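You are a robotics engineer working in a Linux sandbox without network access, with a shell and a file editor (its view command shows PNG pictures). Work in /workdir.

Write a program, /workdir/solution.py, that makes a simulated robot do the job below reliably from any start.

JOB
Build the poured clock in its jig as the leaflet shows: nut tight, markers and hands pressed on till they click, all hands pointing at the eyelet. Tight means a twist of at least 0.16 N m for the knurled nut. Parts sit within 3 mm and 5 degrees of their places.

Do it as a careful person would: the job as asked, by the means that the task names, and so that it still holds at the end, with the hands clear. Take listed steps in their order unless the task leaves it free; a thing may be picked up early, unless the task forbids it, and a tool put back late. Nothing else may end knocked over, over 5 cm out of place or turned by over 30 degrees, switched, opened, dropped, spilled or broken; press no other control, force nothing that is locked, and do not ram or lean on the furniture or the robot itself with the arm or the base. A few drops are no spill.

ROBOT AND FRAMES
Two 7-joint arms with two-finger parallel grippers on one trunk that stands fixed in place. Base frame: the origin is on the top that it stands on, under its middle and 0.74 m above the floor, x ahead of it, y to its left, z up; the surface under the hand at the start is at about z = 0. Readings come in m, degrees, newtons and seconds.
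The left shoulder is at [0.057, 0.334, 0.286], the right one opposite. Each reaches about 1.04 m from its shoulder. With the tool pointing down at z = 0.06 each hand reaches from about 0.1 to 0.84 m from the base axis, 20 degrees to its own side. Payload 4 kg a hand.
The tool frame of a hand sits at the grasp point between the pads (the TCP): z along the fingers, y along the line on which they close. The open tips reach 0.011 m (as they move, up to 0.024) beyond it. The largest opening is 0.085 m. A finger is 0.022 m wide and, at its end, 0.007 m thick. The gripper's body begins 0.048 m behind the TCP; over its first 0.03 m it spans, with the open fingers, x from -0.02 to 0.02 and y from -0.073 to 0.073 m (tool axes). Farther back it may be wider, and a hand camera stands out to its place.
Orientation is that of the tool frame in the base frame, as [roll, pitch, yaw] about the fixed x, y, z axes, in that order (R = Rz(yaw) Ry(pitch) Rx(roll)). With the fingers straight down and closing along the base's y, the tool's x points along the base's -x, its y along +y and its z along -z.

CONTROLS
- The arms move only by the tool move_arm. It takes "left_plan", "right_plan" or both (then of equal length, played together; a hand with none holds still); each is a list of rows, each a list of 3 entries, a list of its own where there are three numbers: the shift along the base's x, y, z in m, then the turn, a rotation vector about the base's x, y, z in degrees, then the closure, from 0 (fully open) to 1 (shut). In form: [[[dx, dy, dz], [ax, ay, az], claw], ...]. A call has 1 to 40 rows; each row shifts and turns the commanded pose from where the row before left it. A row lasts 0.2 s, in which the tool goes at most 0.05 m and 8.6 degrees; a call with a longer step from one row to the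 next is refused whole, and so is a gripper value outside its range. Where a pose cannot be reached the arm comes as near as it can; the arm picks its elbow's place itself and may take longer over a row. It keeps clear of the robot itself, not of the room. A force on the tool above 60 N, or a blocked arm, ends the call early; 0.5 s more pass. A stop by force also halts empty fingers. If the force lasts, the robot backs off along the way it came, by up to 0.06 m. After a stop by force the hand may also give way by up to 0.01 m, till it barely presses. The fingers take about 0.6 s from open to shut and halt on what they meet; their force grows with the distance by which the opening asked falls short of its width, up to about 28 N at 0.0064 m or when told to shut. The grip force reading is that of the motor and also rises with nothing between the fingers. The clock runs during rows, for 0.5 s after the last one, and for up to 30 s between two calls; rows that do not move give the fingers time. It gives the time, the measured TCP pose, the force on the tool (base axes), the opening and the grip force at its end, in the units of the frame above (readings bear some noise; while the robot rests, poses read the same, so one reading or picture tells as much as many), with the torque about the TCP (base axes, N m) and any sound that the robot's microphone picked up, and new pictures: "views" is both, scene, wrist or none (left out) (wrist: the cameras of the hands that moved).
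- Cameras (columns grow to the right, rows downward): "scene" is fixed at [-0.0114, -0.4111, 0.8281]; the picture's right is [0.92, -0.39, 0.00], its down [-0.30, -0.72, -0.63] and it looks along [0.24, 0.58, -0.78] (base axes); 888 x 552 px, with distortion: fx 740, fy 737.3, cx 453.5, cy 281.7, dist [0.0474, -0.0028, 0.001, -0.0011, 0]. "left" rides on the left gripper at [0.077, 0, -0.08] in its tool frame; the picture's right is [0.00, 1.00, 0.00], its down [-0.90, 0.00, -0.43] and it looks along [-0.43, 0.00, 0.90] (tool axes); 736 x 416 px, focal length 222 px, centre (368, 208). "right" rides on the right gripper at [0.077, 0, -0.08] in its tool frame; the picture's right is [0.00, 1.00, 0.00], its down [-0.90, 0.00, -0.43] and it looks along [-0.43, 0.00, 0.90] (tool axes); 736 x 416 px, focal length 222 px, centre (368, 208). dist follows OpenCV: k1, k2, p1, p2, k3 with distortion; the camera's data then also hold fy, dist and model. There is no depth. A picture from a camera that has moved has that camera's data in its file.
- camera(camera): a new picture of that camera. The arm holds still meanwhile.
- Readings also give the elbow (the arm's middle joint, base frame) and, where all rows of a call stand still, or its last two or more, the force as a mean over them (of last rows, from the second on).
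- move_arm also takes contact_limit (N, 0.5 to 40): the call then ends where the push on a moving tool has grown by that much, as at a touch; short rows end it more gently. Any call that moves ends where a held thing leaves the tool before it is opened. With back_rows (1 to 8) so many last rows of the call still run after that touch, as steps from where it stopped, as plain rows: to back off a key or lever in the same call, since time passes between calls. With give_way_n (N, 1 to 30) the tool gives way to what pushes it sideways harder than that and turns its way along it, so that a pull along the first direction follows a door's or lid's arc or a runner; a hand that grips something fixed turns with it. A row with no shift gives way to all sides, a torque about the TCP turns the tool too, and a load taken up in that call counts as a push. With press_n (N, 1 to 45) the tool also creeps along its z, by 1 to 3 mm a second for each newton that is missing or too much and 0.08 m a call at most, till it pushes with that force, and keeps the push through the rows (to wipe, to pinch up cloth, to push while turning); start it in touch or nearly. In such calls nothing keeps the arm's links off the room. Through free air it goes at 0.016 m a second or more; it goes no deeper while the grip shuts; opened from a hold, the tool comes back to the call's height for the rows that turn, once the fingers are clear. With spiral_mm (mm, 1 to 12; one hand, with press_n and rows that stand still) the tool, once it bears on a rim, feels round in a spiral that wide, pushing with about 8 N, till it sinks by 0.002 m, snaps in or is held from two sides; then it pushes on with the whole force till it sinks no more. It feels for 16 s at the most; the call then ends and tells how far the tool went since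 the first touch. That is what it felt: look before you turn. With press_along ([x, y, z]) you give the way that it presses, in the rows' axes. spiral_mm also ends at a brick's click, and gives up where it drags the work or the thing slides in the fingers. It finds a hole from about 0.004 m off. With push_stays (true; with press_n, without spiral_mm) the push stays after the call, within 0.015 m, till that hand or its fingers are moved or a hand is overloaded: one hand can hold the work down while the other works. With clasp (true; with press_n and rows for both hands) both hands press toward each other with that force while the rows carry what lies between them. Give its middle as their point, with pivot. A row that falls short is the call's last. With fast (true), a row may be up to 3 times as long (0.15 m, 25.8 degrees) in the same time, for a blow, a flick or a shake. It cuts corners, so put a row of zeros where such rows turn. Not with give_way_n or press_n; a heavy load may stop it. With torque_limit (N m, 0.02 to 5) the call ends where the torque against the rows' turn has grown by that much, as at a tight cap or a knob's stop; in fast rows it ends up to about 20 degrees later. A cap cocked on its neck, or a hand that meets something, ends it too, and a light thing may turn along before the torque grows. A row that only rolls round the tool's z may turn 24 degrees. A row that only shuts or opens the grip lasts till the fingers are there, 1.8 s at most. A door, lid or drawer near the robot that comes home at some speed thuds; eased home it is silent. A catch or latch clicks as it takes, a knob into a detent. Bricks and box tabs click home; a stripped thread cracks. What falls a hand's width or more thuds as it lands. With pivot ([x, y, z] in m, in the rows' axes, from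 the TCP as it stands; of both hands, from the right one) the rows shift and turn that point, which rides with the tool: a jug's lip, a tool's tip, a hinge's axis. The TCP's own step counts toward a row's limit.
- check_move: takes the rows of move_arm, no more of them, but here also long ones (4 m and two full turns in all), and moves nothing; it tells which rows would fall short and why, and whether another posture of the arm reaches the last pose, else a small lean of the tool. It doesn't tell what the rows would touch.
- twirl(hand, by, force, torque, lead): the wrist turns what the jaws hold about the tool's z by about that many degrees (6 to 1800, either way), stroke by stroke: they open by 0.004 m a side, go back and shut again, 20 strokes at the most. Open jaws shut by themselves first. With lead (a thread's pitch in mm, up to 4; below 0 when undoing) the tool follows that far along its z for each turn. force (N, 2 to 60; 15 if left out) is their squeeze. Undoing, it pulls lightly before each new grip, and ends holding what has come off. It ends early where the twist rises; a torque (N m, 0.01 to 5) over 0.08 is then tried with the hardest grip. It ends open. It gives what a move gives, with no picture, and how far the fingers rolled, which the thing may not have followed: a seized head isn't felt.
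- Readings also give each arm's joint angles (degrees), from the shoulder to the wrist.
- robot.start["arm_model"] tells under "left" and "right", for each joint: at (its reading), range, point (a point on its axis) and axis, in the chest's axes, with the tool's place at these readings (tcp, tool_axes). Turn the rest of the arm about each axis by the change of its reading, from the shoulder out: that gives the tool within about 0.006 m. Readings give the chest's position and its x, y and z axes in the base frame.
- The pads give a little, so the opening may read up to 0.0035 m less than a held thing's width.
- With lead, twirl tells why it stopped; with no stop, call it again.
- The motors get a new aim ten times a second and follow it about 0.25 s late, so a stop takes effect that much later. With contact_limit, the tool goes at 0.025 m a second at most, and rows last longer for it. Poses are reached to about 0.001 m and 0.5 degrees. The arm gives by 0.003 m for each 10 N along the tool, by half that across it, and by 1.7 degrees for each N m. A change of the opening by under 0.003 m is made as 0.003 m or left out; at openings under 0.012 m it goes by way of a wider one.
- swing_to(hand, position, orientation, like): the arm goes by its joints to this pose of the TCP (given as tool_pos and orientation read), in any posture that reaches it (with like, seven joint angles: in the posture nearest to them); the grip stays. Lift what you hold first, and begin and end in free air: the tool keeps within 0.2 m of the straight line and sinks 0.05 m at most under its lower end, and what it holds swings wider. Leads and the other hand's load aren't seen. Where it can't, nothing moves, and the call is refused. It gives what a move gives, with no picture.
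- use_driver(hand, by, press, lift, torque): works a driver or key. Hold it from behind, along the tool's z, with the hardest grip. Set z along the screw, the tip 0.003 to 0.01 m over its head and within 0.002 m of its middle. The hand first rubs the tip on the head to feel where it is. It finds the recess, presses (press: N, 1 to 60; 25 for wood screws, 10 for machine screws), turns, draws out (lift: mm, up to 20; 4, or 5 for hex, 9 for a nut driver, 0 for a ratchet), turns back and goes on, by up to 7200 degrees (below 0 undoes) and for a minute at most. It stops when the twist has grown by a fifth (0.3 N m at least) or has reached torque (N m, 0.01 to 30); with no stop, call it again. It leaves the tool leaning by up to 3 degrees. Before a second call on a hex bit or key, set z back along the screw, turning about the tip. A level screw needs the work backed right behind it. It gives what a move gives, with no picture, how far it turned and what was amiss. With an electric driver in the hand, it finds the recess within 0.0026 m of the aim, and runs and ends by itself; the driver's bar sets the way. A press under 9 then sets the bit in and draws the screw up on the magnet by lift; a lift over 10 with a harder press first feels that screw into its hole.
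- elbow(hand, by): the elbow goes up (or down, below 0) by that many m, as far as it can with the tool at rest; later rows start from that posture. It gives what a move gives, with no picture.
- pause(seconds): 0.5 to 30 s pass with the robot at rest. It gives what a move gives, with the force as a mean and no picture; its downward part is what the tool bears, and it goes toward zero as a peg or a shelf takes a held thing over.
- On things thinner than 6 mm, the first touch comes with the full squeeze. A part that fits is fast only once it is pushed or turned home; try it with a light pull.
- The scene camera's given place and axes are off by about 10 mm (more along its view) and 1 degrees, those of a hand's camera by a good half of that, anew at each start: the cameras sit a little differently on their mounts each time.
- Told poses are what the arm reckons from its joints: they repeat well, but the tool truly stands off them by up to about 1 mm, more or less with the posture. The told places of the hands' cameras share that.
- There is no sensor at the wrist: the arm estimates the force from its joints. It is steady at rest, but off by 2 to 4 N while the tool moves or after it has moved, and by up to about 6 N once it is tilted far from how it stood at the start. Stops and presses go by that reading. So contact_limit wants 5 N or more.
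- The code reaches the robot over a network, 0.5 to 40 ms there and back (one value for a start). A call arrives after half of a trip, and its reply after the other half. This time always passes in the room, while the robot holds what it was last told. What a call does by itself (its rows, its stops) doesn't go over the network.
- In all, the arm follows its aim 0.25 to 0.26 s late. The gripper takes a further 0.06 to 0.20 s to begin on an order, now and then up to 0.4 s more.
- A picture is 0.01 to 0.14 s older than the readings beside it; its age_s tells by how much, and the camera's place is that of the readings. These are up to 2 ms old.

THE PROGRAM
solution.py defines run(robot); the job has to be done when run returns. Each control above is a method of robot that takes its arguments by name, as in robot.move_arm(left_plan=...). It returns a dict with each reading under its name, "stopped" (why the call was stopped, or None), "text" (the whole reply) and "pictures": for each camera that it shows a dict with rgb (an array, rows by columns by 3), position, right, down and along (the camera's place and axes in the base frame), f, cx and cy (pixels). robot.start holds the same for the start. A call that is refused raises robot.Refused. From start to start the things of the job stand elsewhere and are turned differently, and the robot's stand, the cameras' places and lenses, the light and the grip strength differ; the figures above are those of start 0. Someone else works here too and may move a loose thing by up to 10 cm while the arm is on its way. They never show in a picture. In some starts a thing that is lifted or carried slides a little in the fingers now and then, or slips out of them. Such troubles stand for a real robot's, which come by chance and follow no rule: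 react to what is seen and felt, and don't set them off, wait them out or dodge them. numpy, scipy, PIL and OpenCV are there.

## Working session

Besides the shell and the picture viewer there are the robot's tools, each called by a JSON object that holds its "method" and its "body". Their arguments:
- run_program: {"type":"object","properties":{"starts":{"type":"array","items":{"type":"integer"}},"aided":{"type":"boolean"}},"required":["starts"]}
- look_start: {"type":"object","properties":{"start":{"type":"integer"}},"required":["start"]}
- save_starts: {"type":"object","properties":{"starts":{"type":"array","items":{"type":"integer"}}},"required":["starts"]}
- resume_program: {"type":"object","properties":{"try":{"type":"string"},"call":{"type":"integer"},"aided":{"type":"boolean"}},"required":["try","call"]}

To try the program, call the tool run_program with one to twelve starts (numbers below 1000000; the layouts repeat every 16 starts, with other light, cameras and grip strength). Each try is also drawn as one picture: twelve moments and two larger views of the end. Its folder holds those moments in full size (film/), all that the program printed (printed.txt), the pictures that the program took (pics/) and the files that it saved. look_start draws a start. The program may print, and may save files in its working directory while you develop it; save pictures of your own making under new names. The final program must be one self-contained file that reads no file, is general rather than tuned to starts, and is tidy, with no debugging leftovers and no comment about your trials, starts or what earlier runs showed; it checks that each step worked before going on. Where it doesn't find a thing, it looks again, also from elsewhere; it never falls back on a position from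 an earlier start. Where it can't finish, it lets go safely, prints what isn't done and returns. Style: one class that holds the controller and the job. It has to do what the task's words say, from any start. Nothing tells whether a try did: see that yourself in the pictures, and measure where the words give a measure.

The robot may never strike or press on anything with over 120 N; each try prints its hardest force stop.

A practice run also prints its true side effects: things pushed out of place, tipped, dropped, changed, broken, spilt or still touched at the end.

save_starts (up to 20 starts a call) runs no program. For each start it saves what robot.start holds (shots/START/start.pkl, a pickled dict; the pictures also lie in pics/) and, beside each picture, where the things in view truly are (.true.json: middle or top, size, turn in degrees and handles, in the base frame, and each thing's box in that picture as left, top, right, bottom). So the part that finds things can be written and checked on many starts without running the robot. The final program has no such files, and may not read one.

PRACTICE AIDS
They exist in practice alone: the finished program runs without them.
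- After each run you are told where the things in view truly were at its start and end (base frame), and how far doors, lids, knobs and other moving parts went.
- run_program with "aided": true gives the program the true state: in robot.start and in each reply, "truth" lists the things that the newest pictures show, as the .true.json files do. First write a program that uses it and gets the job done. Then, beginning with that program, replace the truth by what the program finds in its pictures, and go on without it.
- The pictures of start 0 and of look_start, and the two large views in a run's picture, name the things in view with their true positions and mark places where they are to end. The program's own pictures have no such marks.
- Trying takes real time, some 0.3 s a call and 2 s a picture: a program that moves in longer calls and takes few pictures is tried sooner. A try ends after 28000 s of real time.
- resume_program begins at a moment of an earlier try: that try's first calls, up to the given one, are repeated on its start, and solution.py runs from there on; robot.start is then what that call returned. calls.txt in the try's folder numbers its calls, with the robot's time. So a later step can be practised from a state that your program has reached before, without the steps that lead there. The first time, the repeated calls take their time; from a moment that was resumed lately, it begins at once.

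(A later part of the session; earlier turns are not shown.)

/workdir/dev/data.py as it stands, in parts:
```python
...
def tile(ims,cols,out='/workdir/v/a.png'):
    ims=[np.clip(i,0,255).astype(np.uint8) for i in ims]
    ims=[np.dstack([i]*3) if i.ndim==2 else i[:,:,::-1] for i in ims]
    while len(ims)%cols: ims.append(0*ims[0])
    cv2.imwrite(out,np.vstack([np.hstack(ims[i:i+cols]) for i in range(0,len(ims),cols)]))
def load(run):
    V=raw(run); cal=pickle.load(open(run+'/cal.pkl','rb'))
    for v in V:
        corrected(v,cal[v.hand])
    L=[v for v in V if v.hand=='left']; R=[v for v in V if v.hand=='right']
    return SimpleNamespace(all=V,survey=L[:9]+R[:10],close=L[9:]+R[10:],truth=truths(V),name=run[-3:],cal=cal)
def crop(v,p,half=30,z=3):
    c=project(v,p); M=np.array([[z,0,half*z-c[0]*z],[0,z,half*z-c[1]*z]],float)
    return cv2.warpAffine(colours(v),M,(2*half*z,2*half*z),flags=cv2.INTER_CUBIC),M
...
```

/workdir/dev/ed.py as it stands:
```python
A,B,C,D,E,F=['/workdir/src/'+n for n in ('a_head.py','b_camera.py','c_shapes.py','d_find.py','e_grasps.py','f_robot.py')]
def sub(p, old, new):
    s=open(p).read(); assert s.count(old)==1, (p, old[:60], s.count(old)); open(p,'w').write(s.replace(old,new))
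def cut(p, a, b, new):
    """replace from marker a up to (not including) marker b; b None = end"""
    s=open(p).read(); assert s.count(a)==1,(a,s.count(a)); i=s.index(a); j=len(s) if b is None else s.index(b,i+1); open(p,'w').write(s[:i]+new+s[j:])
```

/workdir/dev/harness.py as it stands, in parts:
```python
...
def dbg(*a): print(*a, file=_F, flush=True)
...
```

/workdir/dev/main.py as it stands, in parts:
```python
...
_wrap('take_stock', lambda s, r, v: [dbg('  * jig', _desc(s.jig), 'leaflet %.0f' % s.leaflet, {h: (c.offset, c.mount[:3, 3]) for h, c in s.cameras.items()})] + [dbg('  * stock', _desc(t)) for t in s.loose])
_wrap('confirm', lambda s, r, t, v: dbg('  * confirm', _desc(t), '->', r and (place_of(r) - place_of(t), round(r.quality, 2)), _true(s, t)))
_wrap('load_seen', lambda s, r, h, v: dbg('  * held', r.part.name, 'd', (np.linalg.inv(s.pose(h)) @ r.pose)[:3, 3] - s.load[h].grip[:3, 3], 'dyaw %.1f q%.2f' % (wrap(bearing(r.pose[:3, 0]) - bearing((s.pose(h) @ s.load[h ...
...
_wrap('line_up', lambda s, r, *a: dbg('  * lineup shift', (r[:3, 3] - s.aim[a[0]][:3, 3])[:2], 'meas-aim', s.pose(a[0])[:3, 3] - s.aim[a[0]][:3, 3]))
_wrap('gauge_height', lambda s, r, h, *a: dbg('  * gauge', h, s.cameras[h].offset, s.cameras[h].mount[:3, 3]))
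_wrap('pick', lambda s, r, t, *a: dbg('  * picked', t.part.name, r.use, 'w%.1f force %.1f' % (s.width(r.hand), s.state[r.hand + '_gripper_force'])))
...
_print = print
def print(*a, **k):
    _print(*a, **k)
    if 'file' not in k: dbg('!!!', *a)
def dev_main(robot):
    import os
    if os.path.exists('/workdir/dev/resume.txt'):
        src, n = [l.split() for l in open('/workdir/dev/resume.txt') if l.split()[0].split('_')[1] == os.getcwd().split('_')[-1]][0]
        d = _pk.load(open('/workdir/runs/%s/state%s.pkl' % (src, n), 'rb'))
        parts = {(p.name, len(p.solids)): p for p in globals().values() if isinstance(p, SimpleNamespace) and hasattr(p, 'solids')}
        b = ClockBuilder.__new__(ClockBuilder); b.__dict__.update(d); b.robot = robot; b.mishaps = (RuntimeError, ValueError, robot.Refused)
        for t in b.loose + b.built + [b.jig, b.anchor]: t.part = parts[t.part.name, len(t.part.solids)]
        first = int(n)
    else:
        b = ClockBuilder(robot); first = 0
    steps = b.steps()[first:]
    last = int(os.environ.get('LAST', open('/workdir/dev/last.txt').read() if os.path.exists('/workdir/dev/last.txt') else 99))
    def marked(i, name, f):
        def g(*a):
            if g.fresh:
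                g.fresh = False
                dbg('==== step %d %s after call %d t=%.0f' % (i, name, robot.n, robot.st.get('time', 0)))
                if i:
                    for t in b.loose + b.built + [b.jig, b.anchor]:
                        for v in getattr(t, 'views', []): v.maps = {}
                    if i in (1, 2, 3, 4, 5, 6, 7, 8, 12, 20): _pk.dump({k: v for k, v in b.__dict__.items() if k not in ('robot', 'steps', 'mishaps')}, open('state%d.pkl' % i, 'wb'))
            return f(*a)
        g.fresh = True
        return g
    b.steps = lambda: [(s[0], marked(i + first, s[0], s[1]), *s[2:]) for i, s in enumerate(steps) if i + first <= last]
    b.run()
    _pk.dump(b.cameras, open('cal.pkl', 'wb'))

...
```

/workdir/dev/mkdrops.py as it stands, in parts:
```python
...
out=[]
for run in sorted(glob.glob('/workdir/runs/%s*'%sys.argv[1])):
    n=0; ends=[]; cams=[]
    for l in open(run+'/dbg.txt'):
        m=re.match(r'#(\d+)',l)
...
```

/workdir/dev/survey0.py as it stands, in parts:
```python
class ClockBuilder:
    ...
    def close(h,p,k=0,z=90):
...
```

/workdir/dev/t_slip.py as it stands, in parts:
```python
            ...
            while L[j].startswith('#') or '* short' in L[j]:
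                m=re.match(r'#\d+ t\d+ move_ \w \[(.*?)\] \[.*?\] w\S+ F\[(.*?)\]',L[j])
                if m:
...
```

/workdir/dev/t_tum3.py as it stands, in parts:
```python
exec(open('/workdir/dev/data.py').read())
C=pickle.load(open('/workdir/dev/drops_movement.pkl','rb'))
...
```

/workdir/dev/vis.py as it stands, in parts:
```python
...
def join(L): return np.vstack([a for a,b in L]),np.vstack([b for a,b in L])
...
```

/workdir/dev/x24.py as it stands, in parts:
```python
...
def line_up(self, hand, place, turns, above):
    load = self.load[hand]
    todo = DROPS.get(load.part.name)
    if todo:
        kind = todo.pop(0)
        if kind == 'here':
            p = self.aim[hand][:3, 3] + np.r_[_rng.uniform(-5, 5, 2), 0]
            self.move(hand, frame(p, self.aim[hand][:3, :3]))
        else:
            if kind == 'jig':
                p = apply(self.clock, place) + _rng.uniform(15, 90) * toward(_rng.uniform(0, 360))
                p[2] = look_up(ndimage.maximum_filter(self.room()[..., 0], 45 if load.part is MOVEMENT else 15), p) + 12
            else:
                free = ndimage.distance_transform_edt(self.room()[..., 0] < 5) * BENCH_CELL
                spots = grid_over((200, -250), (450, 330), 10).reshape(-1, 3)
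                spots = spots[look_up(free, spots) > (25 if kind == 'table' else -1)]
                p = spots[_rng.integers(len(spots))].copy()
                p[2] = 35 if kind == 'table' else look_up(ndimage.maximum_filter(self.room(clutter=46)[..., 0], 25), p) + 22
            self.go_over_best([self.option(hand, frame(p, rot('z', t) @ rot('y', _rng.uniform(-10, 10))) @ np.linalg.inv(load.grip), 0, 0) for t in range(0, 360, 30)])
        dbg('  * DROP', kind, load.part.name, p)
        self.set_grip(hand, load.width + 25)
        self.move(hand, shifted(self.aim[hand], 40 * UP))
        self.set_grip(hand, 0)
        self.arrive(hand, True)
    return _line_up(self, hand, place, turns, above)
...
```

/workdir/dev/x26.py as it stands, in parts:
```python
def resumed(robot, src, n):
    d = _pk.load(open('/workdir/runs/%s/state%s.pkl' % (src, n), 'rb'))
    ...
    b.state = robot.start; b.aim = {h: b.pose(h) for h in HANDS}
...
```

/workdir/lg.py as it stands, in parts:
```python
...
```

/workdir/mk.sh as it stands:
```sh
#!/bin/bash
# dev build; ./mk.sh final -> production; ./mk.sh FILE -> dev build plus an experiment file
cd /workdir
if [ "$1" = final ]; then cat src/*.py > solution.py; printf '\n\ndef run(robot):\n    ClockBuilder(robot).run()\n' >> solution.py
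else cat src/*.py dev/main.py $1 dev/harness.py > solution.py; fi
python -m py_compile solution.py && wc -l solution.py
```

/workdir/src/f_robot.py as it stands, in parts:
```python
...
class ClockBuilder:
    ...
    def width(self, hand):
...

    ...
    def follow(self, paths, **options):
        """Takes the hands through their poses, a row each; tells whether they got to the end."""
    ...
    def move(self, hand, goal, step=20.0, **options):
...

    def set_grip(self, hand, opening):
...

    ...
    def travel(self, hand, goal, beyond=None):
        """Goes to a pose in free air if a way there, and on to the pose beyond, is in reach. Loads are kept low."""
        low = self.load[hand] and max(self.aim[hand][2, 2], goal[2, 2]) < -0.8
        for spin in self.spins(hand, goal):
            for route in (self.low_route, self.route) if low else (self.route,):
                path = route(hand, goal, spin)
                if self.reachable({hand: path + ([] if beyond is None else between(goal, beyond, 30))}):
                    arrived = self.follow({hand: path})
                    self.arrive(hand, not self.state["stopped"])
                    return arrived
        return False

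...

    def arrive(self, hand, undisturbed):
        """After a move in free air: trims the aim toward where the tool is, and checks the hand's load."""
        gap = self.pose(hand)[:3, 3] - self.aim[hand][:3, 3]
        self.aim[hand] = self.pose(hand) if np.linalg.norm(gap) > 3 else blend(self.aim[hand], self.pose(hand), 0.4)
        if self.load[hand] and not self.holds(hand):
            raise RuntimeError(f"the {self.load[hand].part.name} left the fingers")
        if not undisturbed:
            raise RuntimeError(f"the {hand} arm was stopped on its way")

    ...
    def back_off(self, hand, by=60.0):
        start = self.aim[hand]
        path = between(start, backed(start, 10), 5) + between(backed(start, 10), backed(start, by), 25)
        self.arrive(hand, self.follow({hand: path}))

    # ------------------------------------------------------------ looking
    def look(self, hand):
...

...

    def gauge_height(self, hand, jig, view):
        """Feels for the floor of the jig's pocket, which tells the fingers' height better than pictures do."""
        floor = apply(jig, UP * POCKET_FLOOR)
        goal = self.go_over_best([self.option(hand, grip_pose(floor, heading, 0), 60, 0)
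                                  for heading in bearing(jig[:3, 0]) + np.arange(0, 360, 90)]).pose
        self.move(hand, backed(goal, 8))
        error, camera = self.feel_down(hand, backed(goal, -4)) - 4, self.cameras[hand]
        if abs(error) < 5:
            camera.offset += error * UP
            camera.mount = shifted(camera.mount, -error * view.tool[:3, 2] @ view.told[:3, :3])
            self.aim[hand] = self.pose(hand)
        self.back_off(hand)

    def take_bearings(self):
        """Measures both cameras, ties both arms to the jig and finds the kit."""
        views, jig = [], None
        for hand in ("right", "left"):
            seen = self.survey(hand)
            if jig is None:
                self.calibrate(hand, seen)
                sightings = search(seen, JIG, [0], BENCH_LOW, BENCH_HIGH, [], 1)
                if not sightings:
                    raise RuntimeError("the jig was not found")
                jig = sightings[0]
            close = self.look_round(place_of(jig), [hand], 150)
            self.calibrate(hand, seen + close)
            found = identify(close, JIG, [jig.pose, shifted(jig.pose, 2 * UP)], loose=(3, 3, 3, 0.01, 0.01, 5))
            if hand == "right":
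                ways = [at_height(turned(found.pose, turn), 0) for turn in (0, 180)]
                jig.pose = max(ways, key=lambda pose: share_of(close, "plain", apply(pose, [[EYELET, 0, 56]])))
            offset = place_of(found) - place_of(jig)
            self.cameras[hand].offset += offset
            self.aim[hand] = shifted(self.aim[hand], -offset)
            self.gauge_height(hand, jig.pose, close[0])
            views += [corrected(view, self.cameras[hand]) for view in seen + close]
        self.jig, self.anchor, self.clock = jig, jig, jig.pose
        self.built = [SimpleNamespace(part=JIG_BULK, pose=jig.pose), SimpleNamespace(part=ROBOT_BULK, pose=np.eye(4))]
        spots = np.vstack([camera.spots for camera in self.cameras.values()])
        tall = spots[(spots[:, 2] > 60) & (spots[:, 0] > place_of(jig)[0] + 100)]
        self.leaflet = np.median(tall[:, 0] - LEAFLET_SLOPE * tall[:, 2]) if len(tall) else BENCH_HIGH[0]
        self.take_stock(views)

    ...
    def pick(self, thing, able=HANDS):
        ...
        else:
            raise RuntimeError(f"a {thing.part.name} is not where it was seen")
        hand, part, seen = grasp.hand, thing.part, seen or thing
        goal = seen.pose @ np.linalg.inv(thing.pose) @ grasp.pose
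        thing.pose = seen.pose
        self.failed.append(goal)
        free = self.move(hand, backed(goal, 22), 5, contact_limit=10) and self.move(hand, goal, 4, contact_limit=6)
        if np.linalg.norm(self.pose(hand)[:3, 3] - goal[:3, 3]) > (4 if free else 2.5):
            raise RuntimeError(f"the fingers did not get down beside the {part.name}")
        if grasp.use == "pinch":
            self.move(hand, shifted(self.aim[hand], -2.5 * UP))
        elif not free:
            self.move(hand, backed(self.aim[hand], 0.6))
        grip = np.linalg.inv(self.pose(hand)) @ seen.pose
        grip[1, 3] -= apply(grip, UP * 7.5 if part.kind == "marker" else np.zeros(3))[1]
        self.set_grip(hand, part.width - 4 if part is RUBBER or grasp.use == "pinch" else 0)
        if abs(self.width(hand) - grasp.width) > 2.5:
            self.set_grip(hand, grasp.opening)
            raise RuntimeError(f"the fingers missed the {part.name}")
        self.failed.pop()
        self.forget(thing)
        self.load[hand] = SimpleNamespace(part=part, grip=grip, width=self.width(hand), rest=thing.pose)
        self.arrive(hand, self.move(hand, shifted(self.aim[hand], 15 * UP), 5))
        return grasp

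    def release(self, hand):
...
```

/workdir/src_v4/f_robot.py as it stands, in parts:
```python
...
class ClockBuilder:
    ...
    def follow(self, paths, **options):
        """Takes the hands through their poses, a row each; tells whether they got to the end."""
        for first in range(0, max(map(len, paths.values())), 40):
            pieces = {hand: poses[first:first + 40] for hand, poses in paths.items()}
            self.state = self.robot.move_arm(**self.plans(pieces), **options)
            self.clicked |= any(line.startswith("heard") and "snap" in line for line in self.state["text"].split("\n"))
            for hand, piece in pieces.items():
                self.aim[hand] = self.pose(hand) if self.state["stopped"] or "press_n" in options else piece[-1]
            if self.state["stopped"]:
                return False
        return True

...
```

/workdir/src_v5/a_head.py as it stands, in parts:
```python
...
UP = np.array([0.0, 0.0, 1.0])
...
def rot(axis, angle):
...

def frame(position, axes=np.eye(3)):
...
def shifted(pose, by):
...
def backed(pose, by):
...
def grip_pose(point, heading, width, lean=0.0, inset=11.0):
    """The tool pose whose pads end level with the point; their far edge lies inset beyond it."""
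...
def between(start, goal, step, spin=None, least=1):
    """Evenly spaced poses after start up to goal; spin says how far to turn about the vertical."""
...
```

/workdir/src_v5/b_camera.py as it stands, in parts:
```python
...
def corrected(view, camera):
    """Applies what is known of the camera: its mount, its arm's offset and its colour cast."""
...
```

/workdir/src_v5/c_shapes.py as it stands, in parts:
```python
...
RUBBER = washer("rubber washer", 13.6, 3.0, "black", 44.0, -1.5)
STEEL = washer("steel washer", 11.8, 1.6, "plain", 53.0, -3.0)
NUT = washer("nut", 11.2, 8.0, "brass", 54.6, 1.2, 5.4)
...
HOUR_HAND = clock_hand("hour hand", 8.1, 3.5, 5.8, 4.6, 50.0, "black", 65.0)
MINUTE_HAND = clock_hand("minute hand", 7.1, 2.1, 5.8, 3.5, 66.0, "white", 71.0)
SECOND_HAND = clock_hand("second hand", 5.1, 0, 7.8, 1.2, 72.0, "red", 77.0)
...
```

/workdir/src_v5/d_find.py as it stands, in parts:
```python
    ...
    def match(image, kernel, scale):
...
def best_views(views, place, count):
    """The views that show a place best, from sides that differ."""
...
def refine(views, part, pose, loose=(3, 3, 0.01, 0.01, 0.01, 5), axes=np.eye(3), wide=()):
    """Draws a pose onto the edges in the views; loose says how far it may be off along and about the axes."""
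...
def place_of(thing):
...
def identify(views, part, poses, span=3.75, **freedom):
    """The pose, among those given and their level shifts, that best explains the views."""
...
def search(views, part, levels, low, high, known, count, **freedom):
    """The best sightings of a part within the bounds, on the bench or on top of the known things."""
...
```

```bash
cd /workdir && cat > /tmp/e3.py <<'EOF'
import sys; sys.path.insert(0,'/workdir/dev')
from ed import *
cut(F,'    def gauge_height(','    def take_bearings','')
cut(F,'            offset = place_of(found) - place_of(jig)\n','        self.jig, self.anchor, self.clock = jig','''            # The arms know their height over the top that they stand on, so an error in height is the camera's.
            error, camera = place_of(found) - place_of(jig), self.cameras[hand]
            camera.offset += error * [1, 1, 0]
            camera.mount = shifted(camera.mount, error[2] * close[0].tool[:3, 2] @ close[0].told[:3, :3])
            self.aim[hand] = shifted(self.aim[hand], -error * [1, 1, 0])
            views += [corrected(view, camera) for view in seen + close]
''')
sub(F,'''                    self.arrive(hand, not self.state["stopped"])
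''','''                    self.arrive(hand)
''')
sub(F,'def arrive(self, hand, undisturbed):','def arrive(self, hand):')
sub(F,'        if not undisturbed:\n','        if self.state["stopped"]:\n')
sub(F,'''        path = between(start, backed(start, 10), 5) + between(backed(start, 10), backed(start, by), 25)
        self.arrive(hand, self.follow({hand: path}))
''','''        self.follow({hand: between(start, backed(start, 10), 5) + between(backed(start, 10), backed(start, by), 25)})
        self.arrive(hand)
''')
sub(F,'''        self.arrive(hand, self.move(hand, shifted(self.aim[hand], 15 * UP), 5))
''','''        self.move(hand, shifted(self.aim[hand], 15 * UP), 5)
        self.arrive(hand)
''')
sub('/workdir/dev/x24.py','self.arrive(hand, True)','self.arrive(hand)')
s=open('/workdir/dev/main.py').read(); open('/workdir/dev/main.py','w').write(''.join(l for l in s.splitlines(True) if 'gauge_height' not in l))
EOF
python /tmp/e3.py; ./mk.sh
cat > dev/t_drop.py <<'EOF'
"""t_drop.py RUN_START:part ... : crop of the hover/seek view at the first failed grasp of that part"""
import sys,re
exec(open('/workdir/dev/data.py').read())
ims=[]
for a in sys.argv[1:]:
    r,name=a.split(':'); d='/workdir/runs/'+r.replace('_','_start'); V=load(d).all
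    n=0; last=None; hit=None
    for l in open(d+'/dbg.txt'):
        m=re.match(r'#(\d+)',l)
        if m: n=int(m.group(1))
        if l.startswith(('  * DROP','  * confirm','  * seek')) and name in l:
            last=(n,np.array(re.findall(r'\[(.*?)\]',l)[0].split(),float),l)
        if l.startswith('!!!') and name in l and ('get down' in l or 'missed' in l or 'not found' in l): hit=last; break
    n,p,l=hit; print(r,re.sub(' +',' ',l)[3:100].strip())
    W=[v for v in V if n-25<v.n<=n+(40 if 'DROP' in l else 0)]
    if 'DROP' in l: p=p*[1,1,0.6]
    for v in best_views(W,p,2): ims.append(crop(v,p,60,2)[0])
    if len(ims)%2: ims.append(ims[-1]*0)
tile(ims,6)
EOF
python dev/t_drop.py 041_72:minute 041_73:second 041_74:minute 041_75:minute 041_75:second 041_77:minute 041_78:second 041_81:minute 041_81:second 041_77:second 041_79:second 041_74:steel
```

```text
1705 solution.py
041_72 confirm minute hand [298.3 -16.6 53. ] ax[-0. 0. 1.] yaw-3.3 q0.73 -> (array([ 0.2, -0.1, 0. ]),
041_73 confirm second hand [441.7 -1.6 0. ] ax[-0. -0. 1.] yaw2.5 q0.42 -> (array([-2.2, -2.3, 0. ]), np
041_74 confirm minute hand [ 369.9 -170.1 -0. ] ax[ 0. -0. 1.] yaw1.2 q0.69 -> (array([ 0.4, -0.1, 0. ])
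041_75 confirm minute hand [334.6 -25.2 53. ] ax[ 0. -0. 1.] yaw-12.8 q0.60 -> (array([ 0.3, -0.5, -0. ]
041_75 confirm second hand [ 427. -141.7 -0. ] ax[0. 0. 1.] yaw6.3 q0.53 -> (array([ 1.5, 0.2, -0. ]), n
041_77 confirm minute hand [ 429. -317.4 10. ] ax[0. 0. 1.] yaw-101.5 q0.45 -> (array([-0.3, -0.3, -0. ]
041_78 confirm second hand [ 397.4 -173.2 0. ] ax[-0. -0. 1.] yaw21.8 q0.57 -> (array([ 0.1, -0.2, 0. ])
041_81 confirm minute hand [358.1 48.3 -0. ] ax[0. 0. 1.] yaw40.8 q0.72 -> (array([-0.1, -0.4, 0. ]), np
041_81 confirm second hand [438.7 -61.7 0. ] ax[-0. 0. 1.] yaw-1.8 q0.57 -> (array([-1.1, -1. , 0. ]), n
041_77 DROP jig second hand [329.9 -5.2 95. ]
041_79 confirm second hand [267.1 135.2 53. ] ax[-0. -0. 1.] yaw-144.1 q0.43 -> None
041_74 confirm steel washer [ 329.3 -145.4 -0. ] ax[ 0. -0. 1.] yaw0.0 q0.51 -> (array([0.1, 1.5, 0. ]),
```

View /workdir/v/a.png

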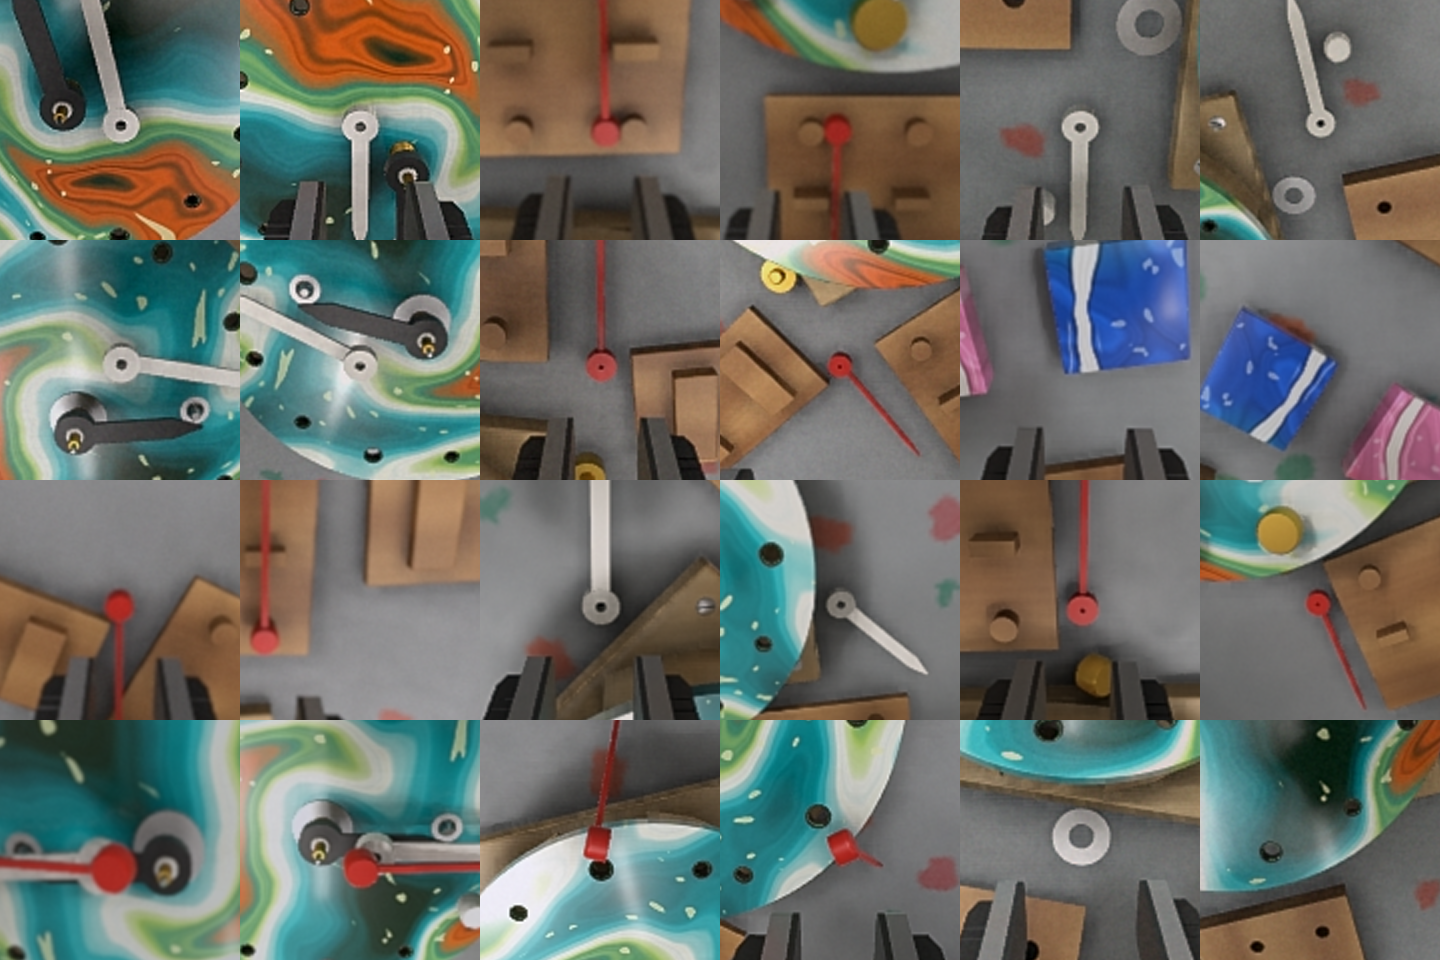

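```bash
cd /workdir
cat > dev/t_free.py <<'EOF'
import sys,re
exec(open('/workdir/dev/data.py').read())
P={p.name:p for p in (RUBBER,STEEL,NUT,HOUR_HAND,MINUTE_HAND,SECOND_HAND)}
for d in sorted(sum((glob.glob('/workdir/runs/%s*'%a.replace('_','_start')) for a in sys.argv[1:]),[])):
    V=load(d).all; n=0; out=[]
    for l in open(d+'/dbg.txt'):
        m=re.match(r'#(\d+)',l)
        if m: n=int(m.group(1))
        m=re.match(r'  \* seek (\w+(?: \w+)?) \[(.*?)\] ax\[(.*?)\] yaw(\S+) q(\S+)',l)
        if m and m.group(1) in P:
            part=P[m.group(1)]; p=np.array(m.group(2).split(),float)
            if float(m.group(3).split()[2])<0.99: continue
            W=best_views([v for v in V if v.n<=n][-4:],p,4)
            if not W: continue
            pose=frame(p,rot('z',float(m.group(4))))
            a=refine(W,part,pose); b=refine(W,part,pose,(3,3,4,10,10,5),wide=(5,4))
            t=re.search(r'TRUE \[(.*?)\] tilt(\d+)',l)
            out.append('%s z%.0f>%.1f t%.0f q%.2f>%.2f'%(part.name[:3],p[2],b.pose[2,3],np.degrees(np.arccos(min(1,b.pose[2,2]))),a.quality,b.quality)+(' T%s/%s'%(t.group(1).split()[2],t.group(2)) if t else ''))
    print(d[-2:],' | '.join(out))
EOF
python dev/t_free.py 037_63 037_61 037_68 041_72 041_73 041_75 041_78 041_81
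```

```text
61 rub z-0>-0.7 t1 q0.70>0.74 T2./0 | rub z10>10.8 t3 q0.71>0.72 T14./180 | ste z-0>-0.2 t1 q0.87>0.88 T1./0 | ste z-0>-0.2 t1 q0.89>0.90 T1./0 | nut z-0>-1.6 t3 q0.67>0.83 | nut z53>51.9 t2 q0.66>0.76
63 rub z16>13.8 t21 q0.42>0.57 T17./34 | ste z16>16.4 t5 q0.63>0.63 T17./0 | ste z0>0.1 t2 q0.68>0.68 T1./0 | nut z14>14.3 t2 q0.73>0.74 | nut z-0>0.7 t9 q0.77>0.78
68 ste z53>54.8 t10 q0.60>0.81 T56./13 | ste z53>52.2 t2 q0.69>0.78 T54./0 | nut z53>51.6 t2 q0.62>0.76 | nut z53>51.5 t2 q0.61>0.77
72 rub z-0>-0.1 t1 q0.76>0.76 | ste z16>15.8 t2 q0.85>0.86 | ste z-0>-0.6 t1 q0.88>0.91 | ste z-0>-0.6 t1 q0.87>0.91 | ste z-0>-0.4 t2 q0.89>0.91 | hou z-0>-0.4 t5 q0.69>0.81 | hou z53>53.1 t6 q0.61>0.69 | min z53>52.9 t3 q0.72>0.83 | sec z14>14.0 t1 q0.82>0.83 | sec z-0>-0.4 t5 q0.69>0.77
73 rub z-0>-1.2 t2 q0.70>0.80 | ste z-0>-0.1 t3 q0.76>0.76 | ste z53>52.1 t2 q0.53>0.56 | ste z-0>-0.9 t2 q0.21>0.24 | ste z0>0.7 t1 q0.22>0.22 | hou z53>52.4 t5 q0.54>0.71 | hou z53>52.5 t6 q0.53>0.77 | min z14>14.8 t3 q0.65>0.65 | min z0>-0.1 t5 q0.55>0.75 | sec z0>4.0 t5 q0.46>0.59
75 rub z-0>-1.6 t3 q0.65>0.73 | ste z16>15.8 t2 q0.80>0.81 | ste z0>0.2 t2 q0.88>0.87 | ste z0>0.4 t1 q0.88>0.89 | hou z-0>-0.6 t5 q0.64>0.76 | hou z53>52.5 t5 q0.60>0.70 | min z53>52.4 t5 q0.59>0.74 | sec z-0>-0.2 t5 q0.50>0.69
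78 rub z-0>-1.1 t1 q0.73>0.84 | ste z16>16.1 t2 q0.79>0.79 | ste z-0>-0.2 t1 q0.88>0.89 | hou z0>0.4 t6 q0.59>0.73 | hou z53>52.9 t4 q0.55>0.68 | min z53>53.6 t6 q0.45>0.67 | min z53>53.8 t7 q0.44>0.68 | sec z0>-0.9 t1 q0.60>0.61
81 ste z16>16.2 t0 q0.81>0.81 | ste z0>0.4 t2 q0.85>0.86 | hou z-0>-0.1 t6 q0.61>0.78 | hou z53>53.5 t8 q0.51>0.66 | hou z53>51.7 t5 q0.51>0.67 | min z53>53.2 t4 q0.58>0.75 | min z-0>0.9 t4 q0.70>0.83 | sec z0>-1.3 t2 q0.48>0.67
```

```bash
cd /workdir && for d in runs/041_*; do awk -v s=${d: -2} '/\* over .* pinch/{o=$0; sub(/.*lean/,"l",o); sub(/ cost/,"c",o); f=1; k=0} f&&/^#.*move_/{k++; if(k==4){match($0,/w[0-9.]+/); w=substr($0,RSTART,RLENGTH)}} /\* confirm/{p=substr($3,1,2)} f&&(/^!!!/||/\* held/||/DROP/){r=($1=="!!!")?$(NF>8?6:NF) " " $(NF>8?7:NF):"ok"; printf "%s %s %s %s %s; ", s,p,o,w,r; f=0}' $d/dbg.txt; done; echo
```

```text
72 ru l30c0.3 w26.8 ok; 72 st l30c0.3 w22.8 washer left; 72 st l30c0.3 w23.2 washer left; 72 st l30c0.3 w23.2 washer left; 73 ru l30c0.3 w26.9 ok; 73 st l30c0.3 w22.7 ok; 73 st l30c0.3 w23.2 ok; 73 st l42c0.9 w20.7 missed the; 73 st l30c14.9 w84.8 washer was; 74 ru l30c0.4 w27.4 ok; 74 st l42c23.7 w27.4 did not; 74 st l42c28.2 w27.4 did not; 74 st l42c30.5 w27.4 did not; 74 st l42c33.4 w27.4 did not; 75 ru l30c0.4 w28.3 ok; 75 st l30c0.4 w23.2 washer left; 75 st l30c0.4 w22.8 ok; 76 ru l30c0.4 w27.3 ok; 76 st l30c0.4 w22.9 ok; 76 st l42c0.5 w18.5 missed the; 76 st l30c1.0 w21.6 arm was; 76 st l30c1.1 w19.9 missed the; 77 ru l30c0.6 w27.5 ok; 77 st l30c0.3 w22.7 ok; 77 st l30c0.3 w22.7 ok; 78 ru l30c0.3 w27.6 ok; 78 st l30c0.4 w22.8 ok; 79 ru l30c0.8 w27.7 ok; 79 st l30c0.5 w23.0 washer left; 80 ru l30c0.3 w27.3 ok; 80 st l30c0.3 w22.9 washer left; 80 st l30c0.3 w22.9 washer left; 80 st l30c0.3 w22.9 washer left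; 80 st l30c0.3 w22.9 washer left; 81 st l30c0.9  did not; 81 st l42c2.6  did not; 81 st l30c4.8  did not; 
```

```bash
cd /workdir && for s in 80 72; do for n in $(awk '/^#/{n=$1} /steel washer left/{print n}' runs/041_start$s/dbg.txt | tr -d '#' | sed -n '2,3p'); do ./lg.py 041_$s $((n-4)) $n | grep -v "check\|cam\|!!!" | cut -c1-95 | tail -5; done; done; grep -n "pinch" runs/041_start80/dbg.txt | sed -n 3,4p; awk '/^#/{n=$1} /confirm steel/{print n, $0}' runs/041_start80/dbg.txt | cut -c1-120 | sed -n 2p
```

```text
#210 t314 l [295.8 80.9 98.6] [ 180 -30 -140] w31.3 F[-1.1 -0.1 -0.1] {cl: 10} 
#211 t316 l [287.7 74.2 79. ] [ 180 -30 -140] w31.3 F[-0.5 -0.7 0.3] {cl: 6} 
#212 t317 l [288.3 73.9 78.7] [-180 -30 -140] w31.5 F[ 0.1 -0.6 4.5] 
#213 t318 l [288.8 73.8 79.4] [ 180 -30 -140] w22.9 F[0.6 0.8 6.9] 
#214 t320 l [288. 73.7 90.7] [-180 -30 -140] w18.9 F[-0.4 0.2 -0.4] ['STOP3l the held thing lef
#231 t339 l [275.8 63.4 98. ] [-180 -30 40] w31.5 F[-0.6 1.1 2.3] {cl: 10} 
#232 t341 l [284.4 70.4 79.1] [-180 -30 40] w31.5 F[-0.3 1.1 2. ] {cl: 6} 
#233 t342 l [284.5 70. 78.3] [-180 -30 40] w31.5 F[-0.6 1.4 7.6] 
#234 t343 l [284.1 69.4 79. ] [180 -30 40] w22.9 F[-0.1 -0.2 9.8] 
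#235 t344 l [284.3 70. 90.4] [180 -30 40] w19.5 F[1.6 1.3 1. ] ['STOP3l the held thing left the
 * over left [420.8 290.1 55. ] h20 lean1 cost0.3
 * DROP table steel washer [420. 290. 35.]
#216 t300 l [421.4 290.7 54.4] [ 180 -1 -160] w48.0 F[-0.3 -0.3 -0.8] 
#217 t301 l [421.4 291.1 94.4] [ 180 -1 -160] w48.0 F[-0.1 -0.7 0.1] 
#218 t302 l [421.4 291. 94.3] [ 180 -1 -160] w0.0 F[ 0. -0.5 0.2] 
#235 t320 l [421.7 278.2 45.2] [-180 -30 100] w31.6 F[-0.9 -1.4 -2.3] {cl: 10} 
#236 t322 l [420.4 288.5 25.7] [-180 -30 100] w31.6 F[-0.6 -2. -0.6] {cl: 6} 
#237 t322 l [420.4 288.6 25.6] [-180 -30 100] w31.6 F[-1.3 -2.2 4.5] 
#238 t323 l [420.7 288.4 26.4] [180 -30 100] w22.8 F[-1.1 -2.6 7.1] 
#239 t324 l [420.6 288.5 38.1] [180 -30 100] w19.6 F[-1. -2. -0.1] ['STOP3l the held thing left
249:  * over left pinch [287.7  74.5  79.2] h40 lean30 cost0.3
273:  * over left pinch [284.9  70.5  79.2] h-140 lean30 cost0.3
#209   * confirm steel washer [285.8  73.   53. ] ax[-0. -0.  1.] yaw-0.0 q0.68 -> (array([ 0.1, -0.1,  0. ]), np.float6
```

```bash
cd /workdir && sed -n '1,7p' dev/x26.py > dev/x27.py && cat >> dev/x27.py <<'EOF'
def dev_main(robot):
    b = resumed(robot, '041_start80', 5); h = 'left'
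    b.opening[h] = 31.6; pose = frame([285.8, 73, 53])
    home = np.array([275.0, 62, 53])
    for lean in (-20, -30, -38, -46):
        out = []
        for inset, squeeze, press in ((-1.5, 4, 2.5), (0, 4, 2.5), (1.5, 4, 2.5), (0, 2.8, 2.5), (0, 7, 2.5), (0, 4, 5), (0, 4, 0.8)):
            g = grip_pose(pose[:3, 3], 40, STEEL.width, lean, inset)
            b.opening[h] = 31.6
            b.move(h, shifted(g, 45 * UP))
            pose = identify([b.look(h)], STEEL, [pose], 7.5).pose
            g = grip_pose(pose[:3, 3], 40, STEEL.width, lean, inset)
            b.move(h, shifted(g, 5 * UP), 10); b.move(h, shifted(g, -press * UP), 2)
            b.set_grip(h, STEEL.width - squeeze); w = b.width(h)
            b.move(h, shifted(g, 15 * UP), 5); w2 = b.width(h); f = b.state[h + '_gripper_force']
            out.append('%s,%s,%s:%.1f>%.1f%s' % (inset, squeeze, press, w, w2, ' OK' if f > 3 and w2 > 22 else ''))
            b.move(h, shifted(g, 1 * UP + np.clip(home - pose[:3, 3], -3, 3)), 4); b.set_grip(h, 32); b.move(h, shifted(g, 30 * UP))
        _print(lean, ' | '.join(out))
EOF
./mk.sh dev/x27.py
```

```text
1730 solution.py
```

{"method": "resume_program", "body": {"try": "041_start80", "call": 208, "aided": true}}

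```text
start 80: the program ran to its end; ended at 579 s after 252 calls; force stops 0; side effects: none; picture: runs/042_start80/film.png
truly, at the start (base frame, m): clock movement middle [0.476, 0.229, 0.027], turned 13.0 degrees; poured clock face middle [0.26, 0.285, 0.048], turned -99.0 degrees; rubber washer middle [0.43, -0.065, 0.018], turned -113.0 degrees; steel washer middle [0.409, -0.113, 0.017], turned -113.0 degrees; large hour marker middle [0.147, 0.091, 0.008], turned 172.0 degrees; small hour marker middle [0.28, -0.081, 0.016], turned -90.0 degrees; small hour marker middle [0.191, -0.129, 0.008], turned -71.0 degrees; large hour marker middle [0.182, 0.0, 0.008], turned 153.0 degrees; small hour marker middle [0.359, -0.009, 0.008], turned 158.0 degrees; small hour marker middle [0.242, -0.081, 0.016], turned -90.0 degrees; large hour marker middle [0.092, -0.01, 0.008], turned -142.0 degrees; small hour marker middle [0.318, -0.157, 0.016], turned -90.0 degrees; small hour marker middle [0.145, 0.001, 0.008], turned 3.0 degrees; large hour marker middle [0.318, -0.081, 0.016], turned -90.0 degrees; small hour marker middle [0.121, -0.09, 0.008], turned -78.0 degrees; small hour marker middle [0.175, -0.225, 0.008], turned -42.0 degrees
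truly, at the end (base frame, m): clock movement middle [0.315, 0.1, 0.055], turned 90.0 degrees; poured clock face middle [0.314, 0.1, 0.05], turned -90.0 degrees; steel washer middle [0.276, 0.062, 0.054], turned -93.0 degrees; large hour marker middle [0.147, 0.091, 0.008], turned 172.0 degrees; small hour marker middle [0.28, -0.081, 0.016], turned -90.0 degrees; small hour marker middle [0.191, -0.129, 0.008], turned -71.0 degrees; large hour marker middle [0.182, 0.0, 0.008], turned 153.0 degrees; small hour marker middle [0.359, -0.009, 0.008], turned 158.0 degrees; small hour marker middle [0.242, -0.081, 0.016], turned -90.0 degrees; large hour marker middle [0.092, -0.01, 0.008], turned -142.0 degrees; small hour marker middle [0.318, -0.157, 0.016], turned -90.0 degrees; small hour marker middle [0.145, 0.001, 0.008], turned 3.0 degrees; large hour marker middle [0.318, -0.081, 0.016], turned -90.0 degrees; small hour marker middle [0.121, -0.09, 0.008], turned -78.0 degrees; small hour marker middle [0.175, -0.225, 0.008], turned -42.0 degrees; knurled nut middle [0.388, -0.161, 0.02], turned -113.0 degrees
-20 -1.5,4,2.5:22.9>19.1 | 0,4,2.5:22.9>19.1 | 1.5,4,2.5:22.9>19.1 | 0,2.8,2.5:22.9>19.9 | 0,7,2.5:16.0>16.0 | 0,4,5:22.9>19.5 | 0,4,0.8:22.9>22.9 OK
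-30 -1.5,4,2.5:22.9>22.9 OK | 0,4,2.5:22.9>22.9 OK | 1.5,4,2.5:22.9>22.9 OK | 0,2.8,2.5:22.9>22.9 OK | 0,7,2.5:22.9>22.9 OK | 0,4,5:22.9>22.9 OK | 0,4,0.8:22.9>22.9 OK
-38 -1.5,4,2.5:23.1>22.9 OK | 0,4,2.5:22.9>22.9 OK | 1.5,4,2.5:23.1>23.1 OK | 0,2.8,2.5:22.9>22.9 OK | 0,7,2.5:22.9>22.9 OK | 0,4,5:23.1>23.1 OK | 0,4,0.8:22.9>22.9 OK
-46 -1.5,4,2.5:23.1>23.1 OK | 0,4,2.5:23.1>23.1 OK | 1.5,4,2.5:23.1>23.1 OK | 0,2.8,2.5:23.1>23.1 OK | 0,7,2.5:23.1>23.1 OK | 0,4,5:23.1>23.1 OK | 0,4,0.8:22.9>22.9 OK
```

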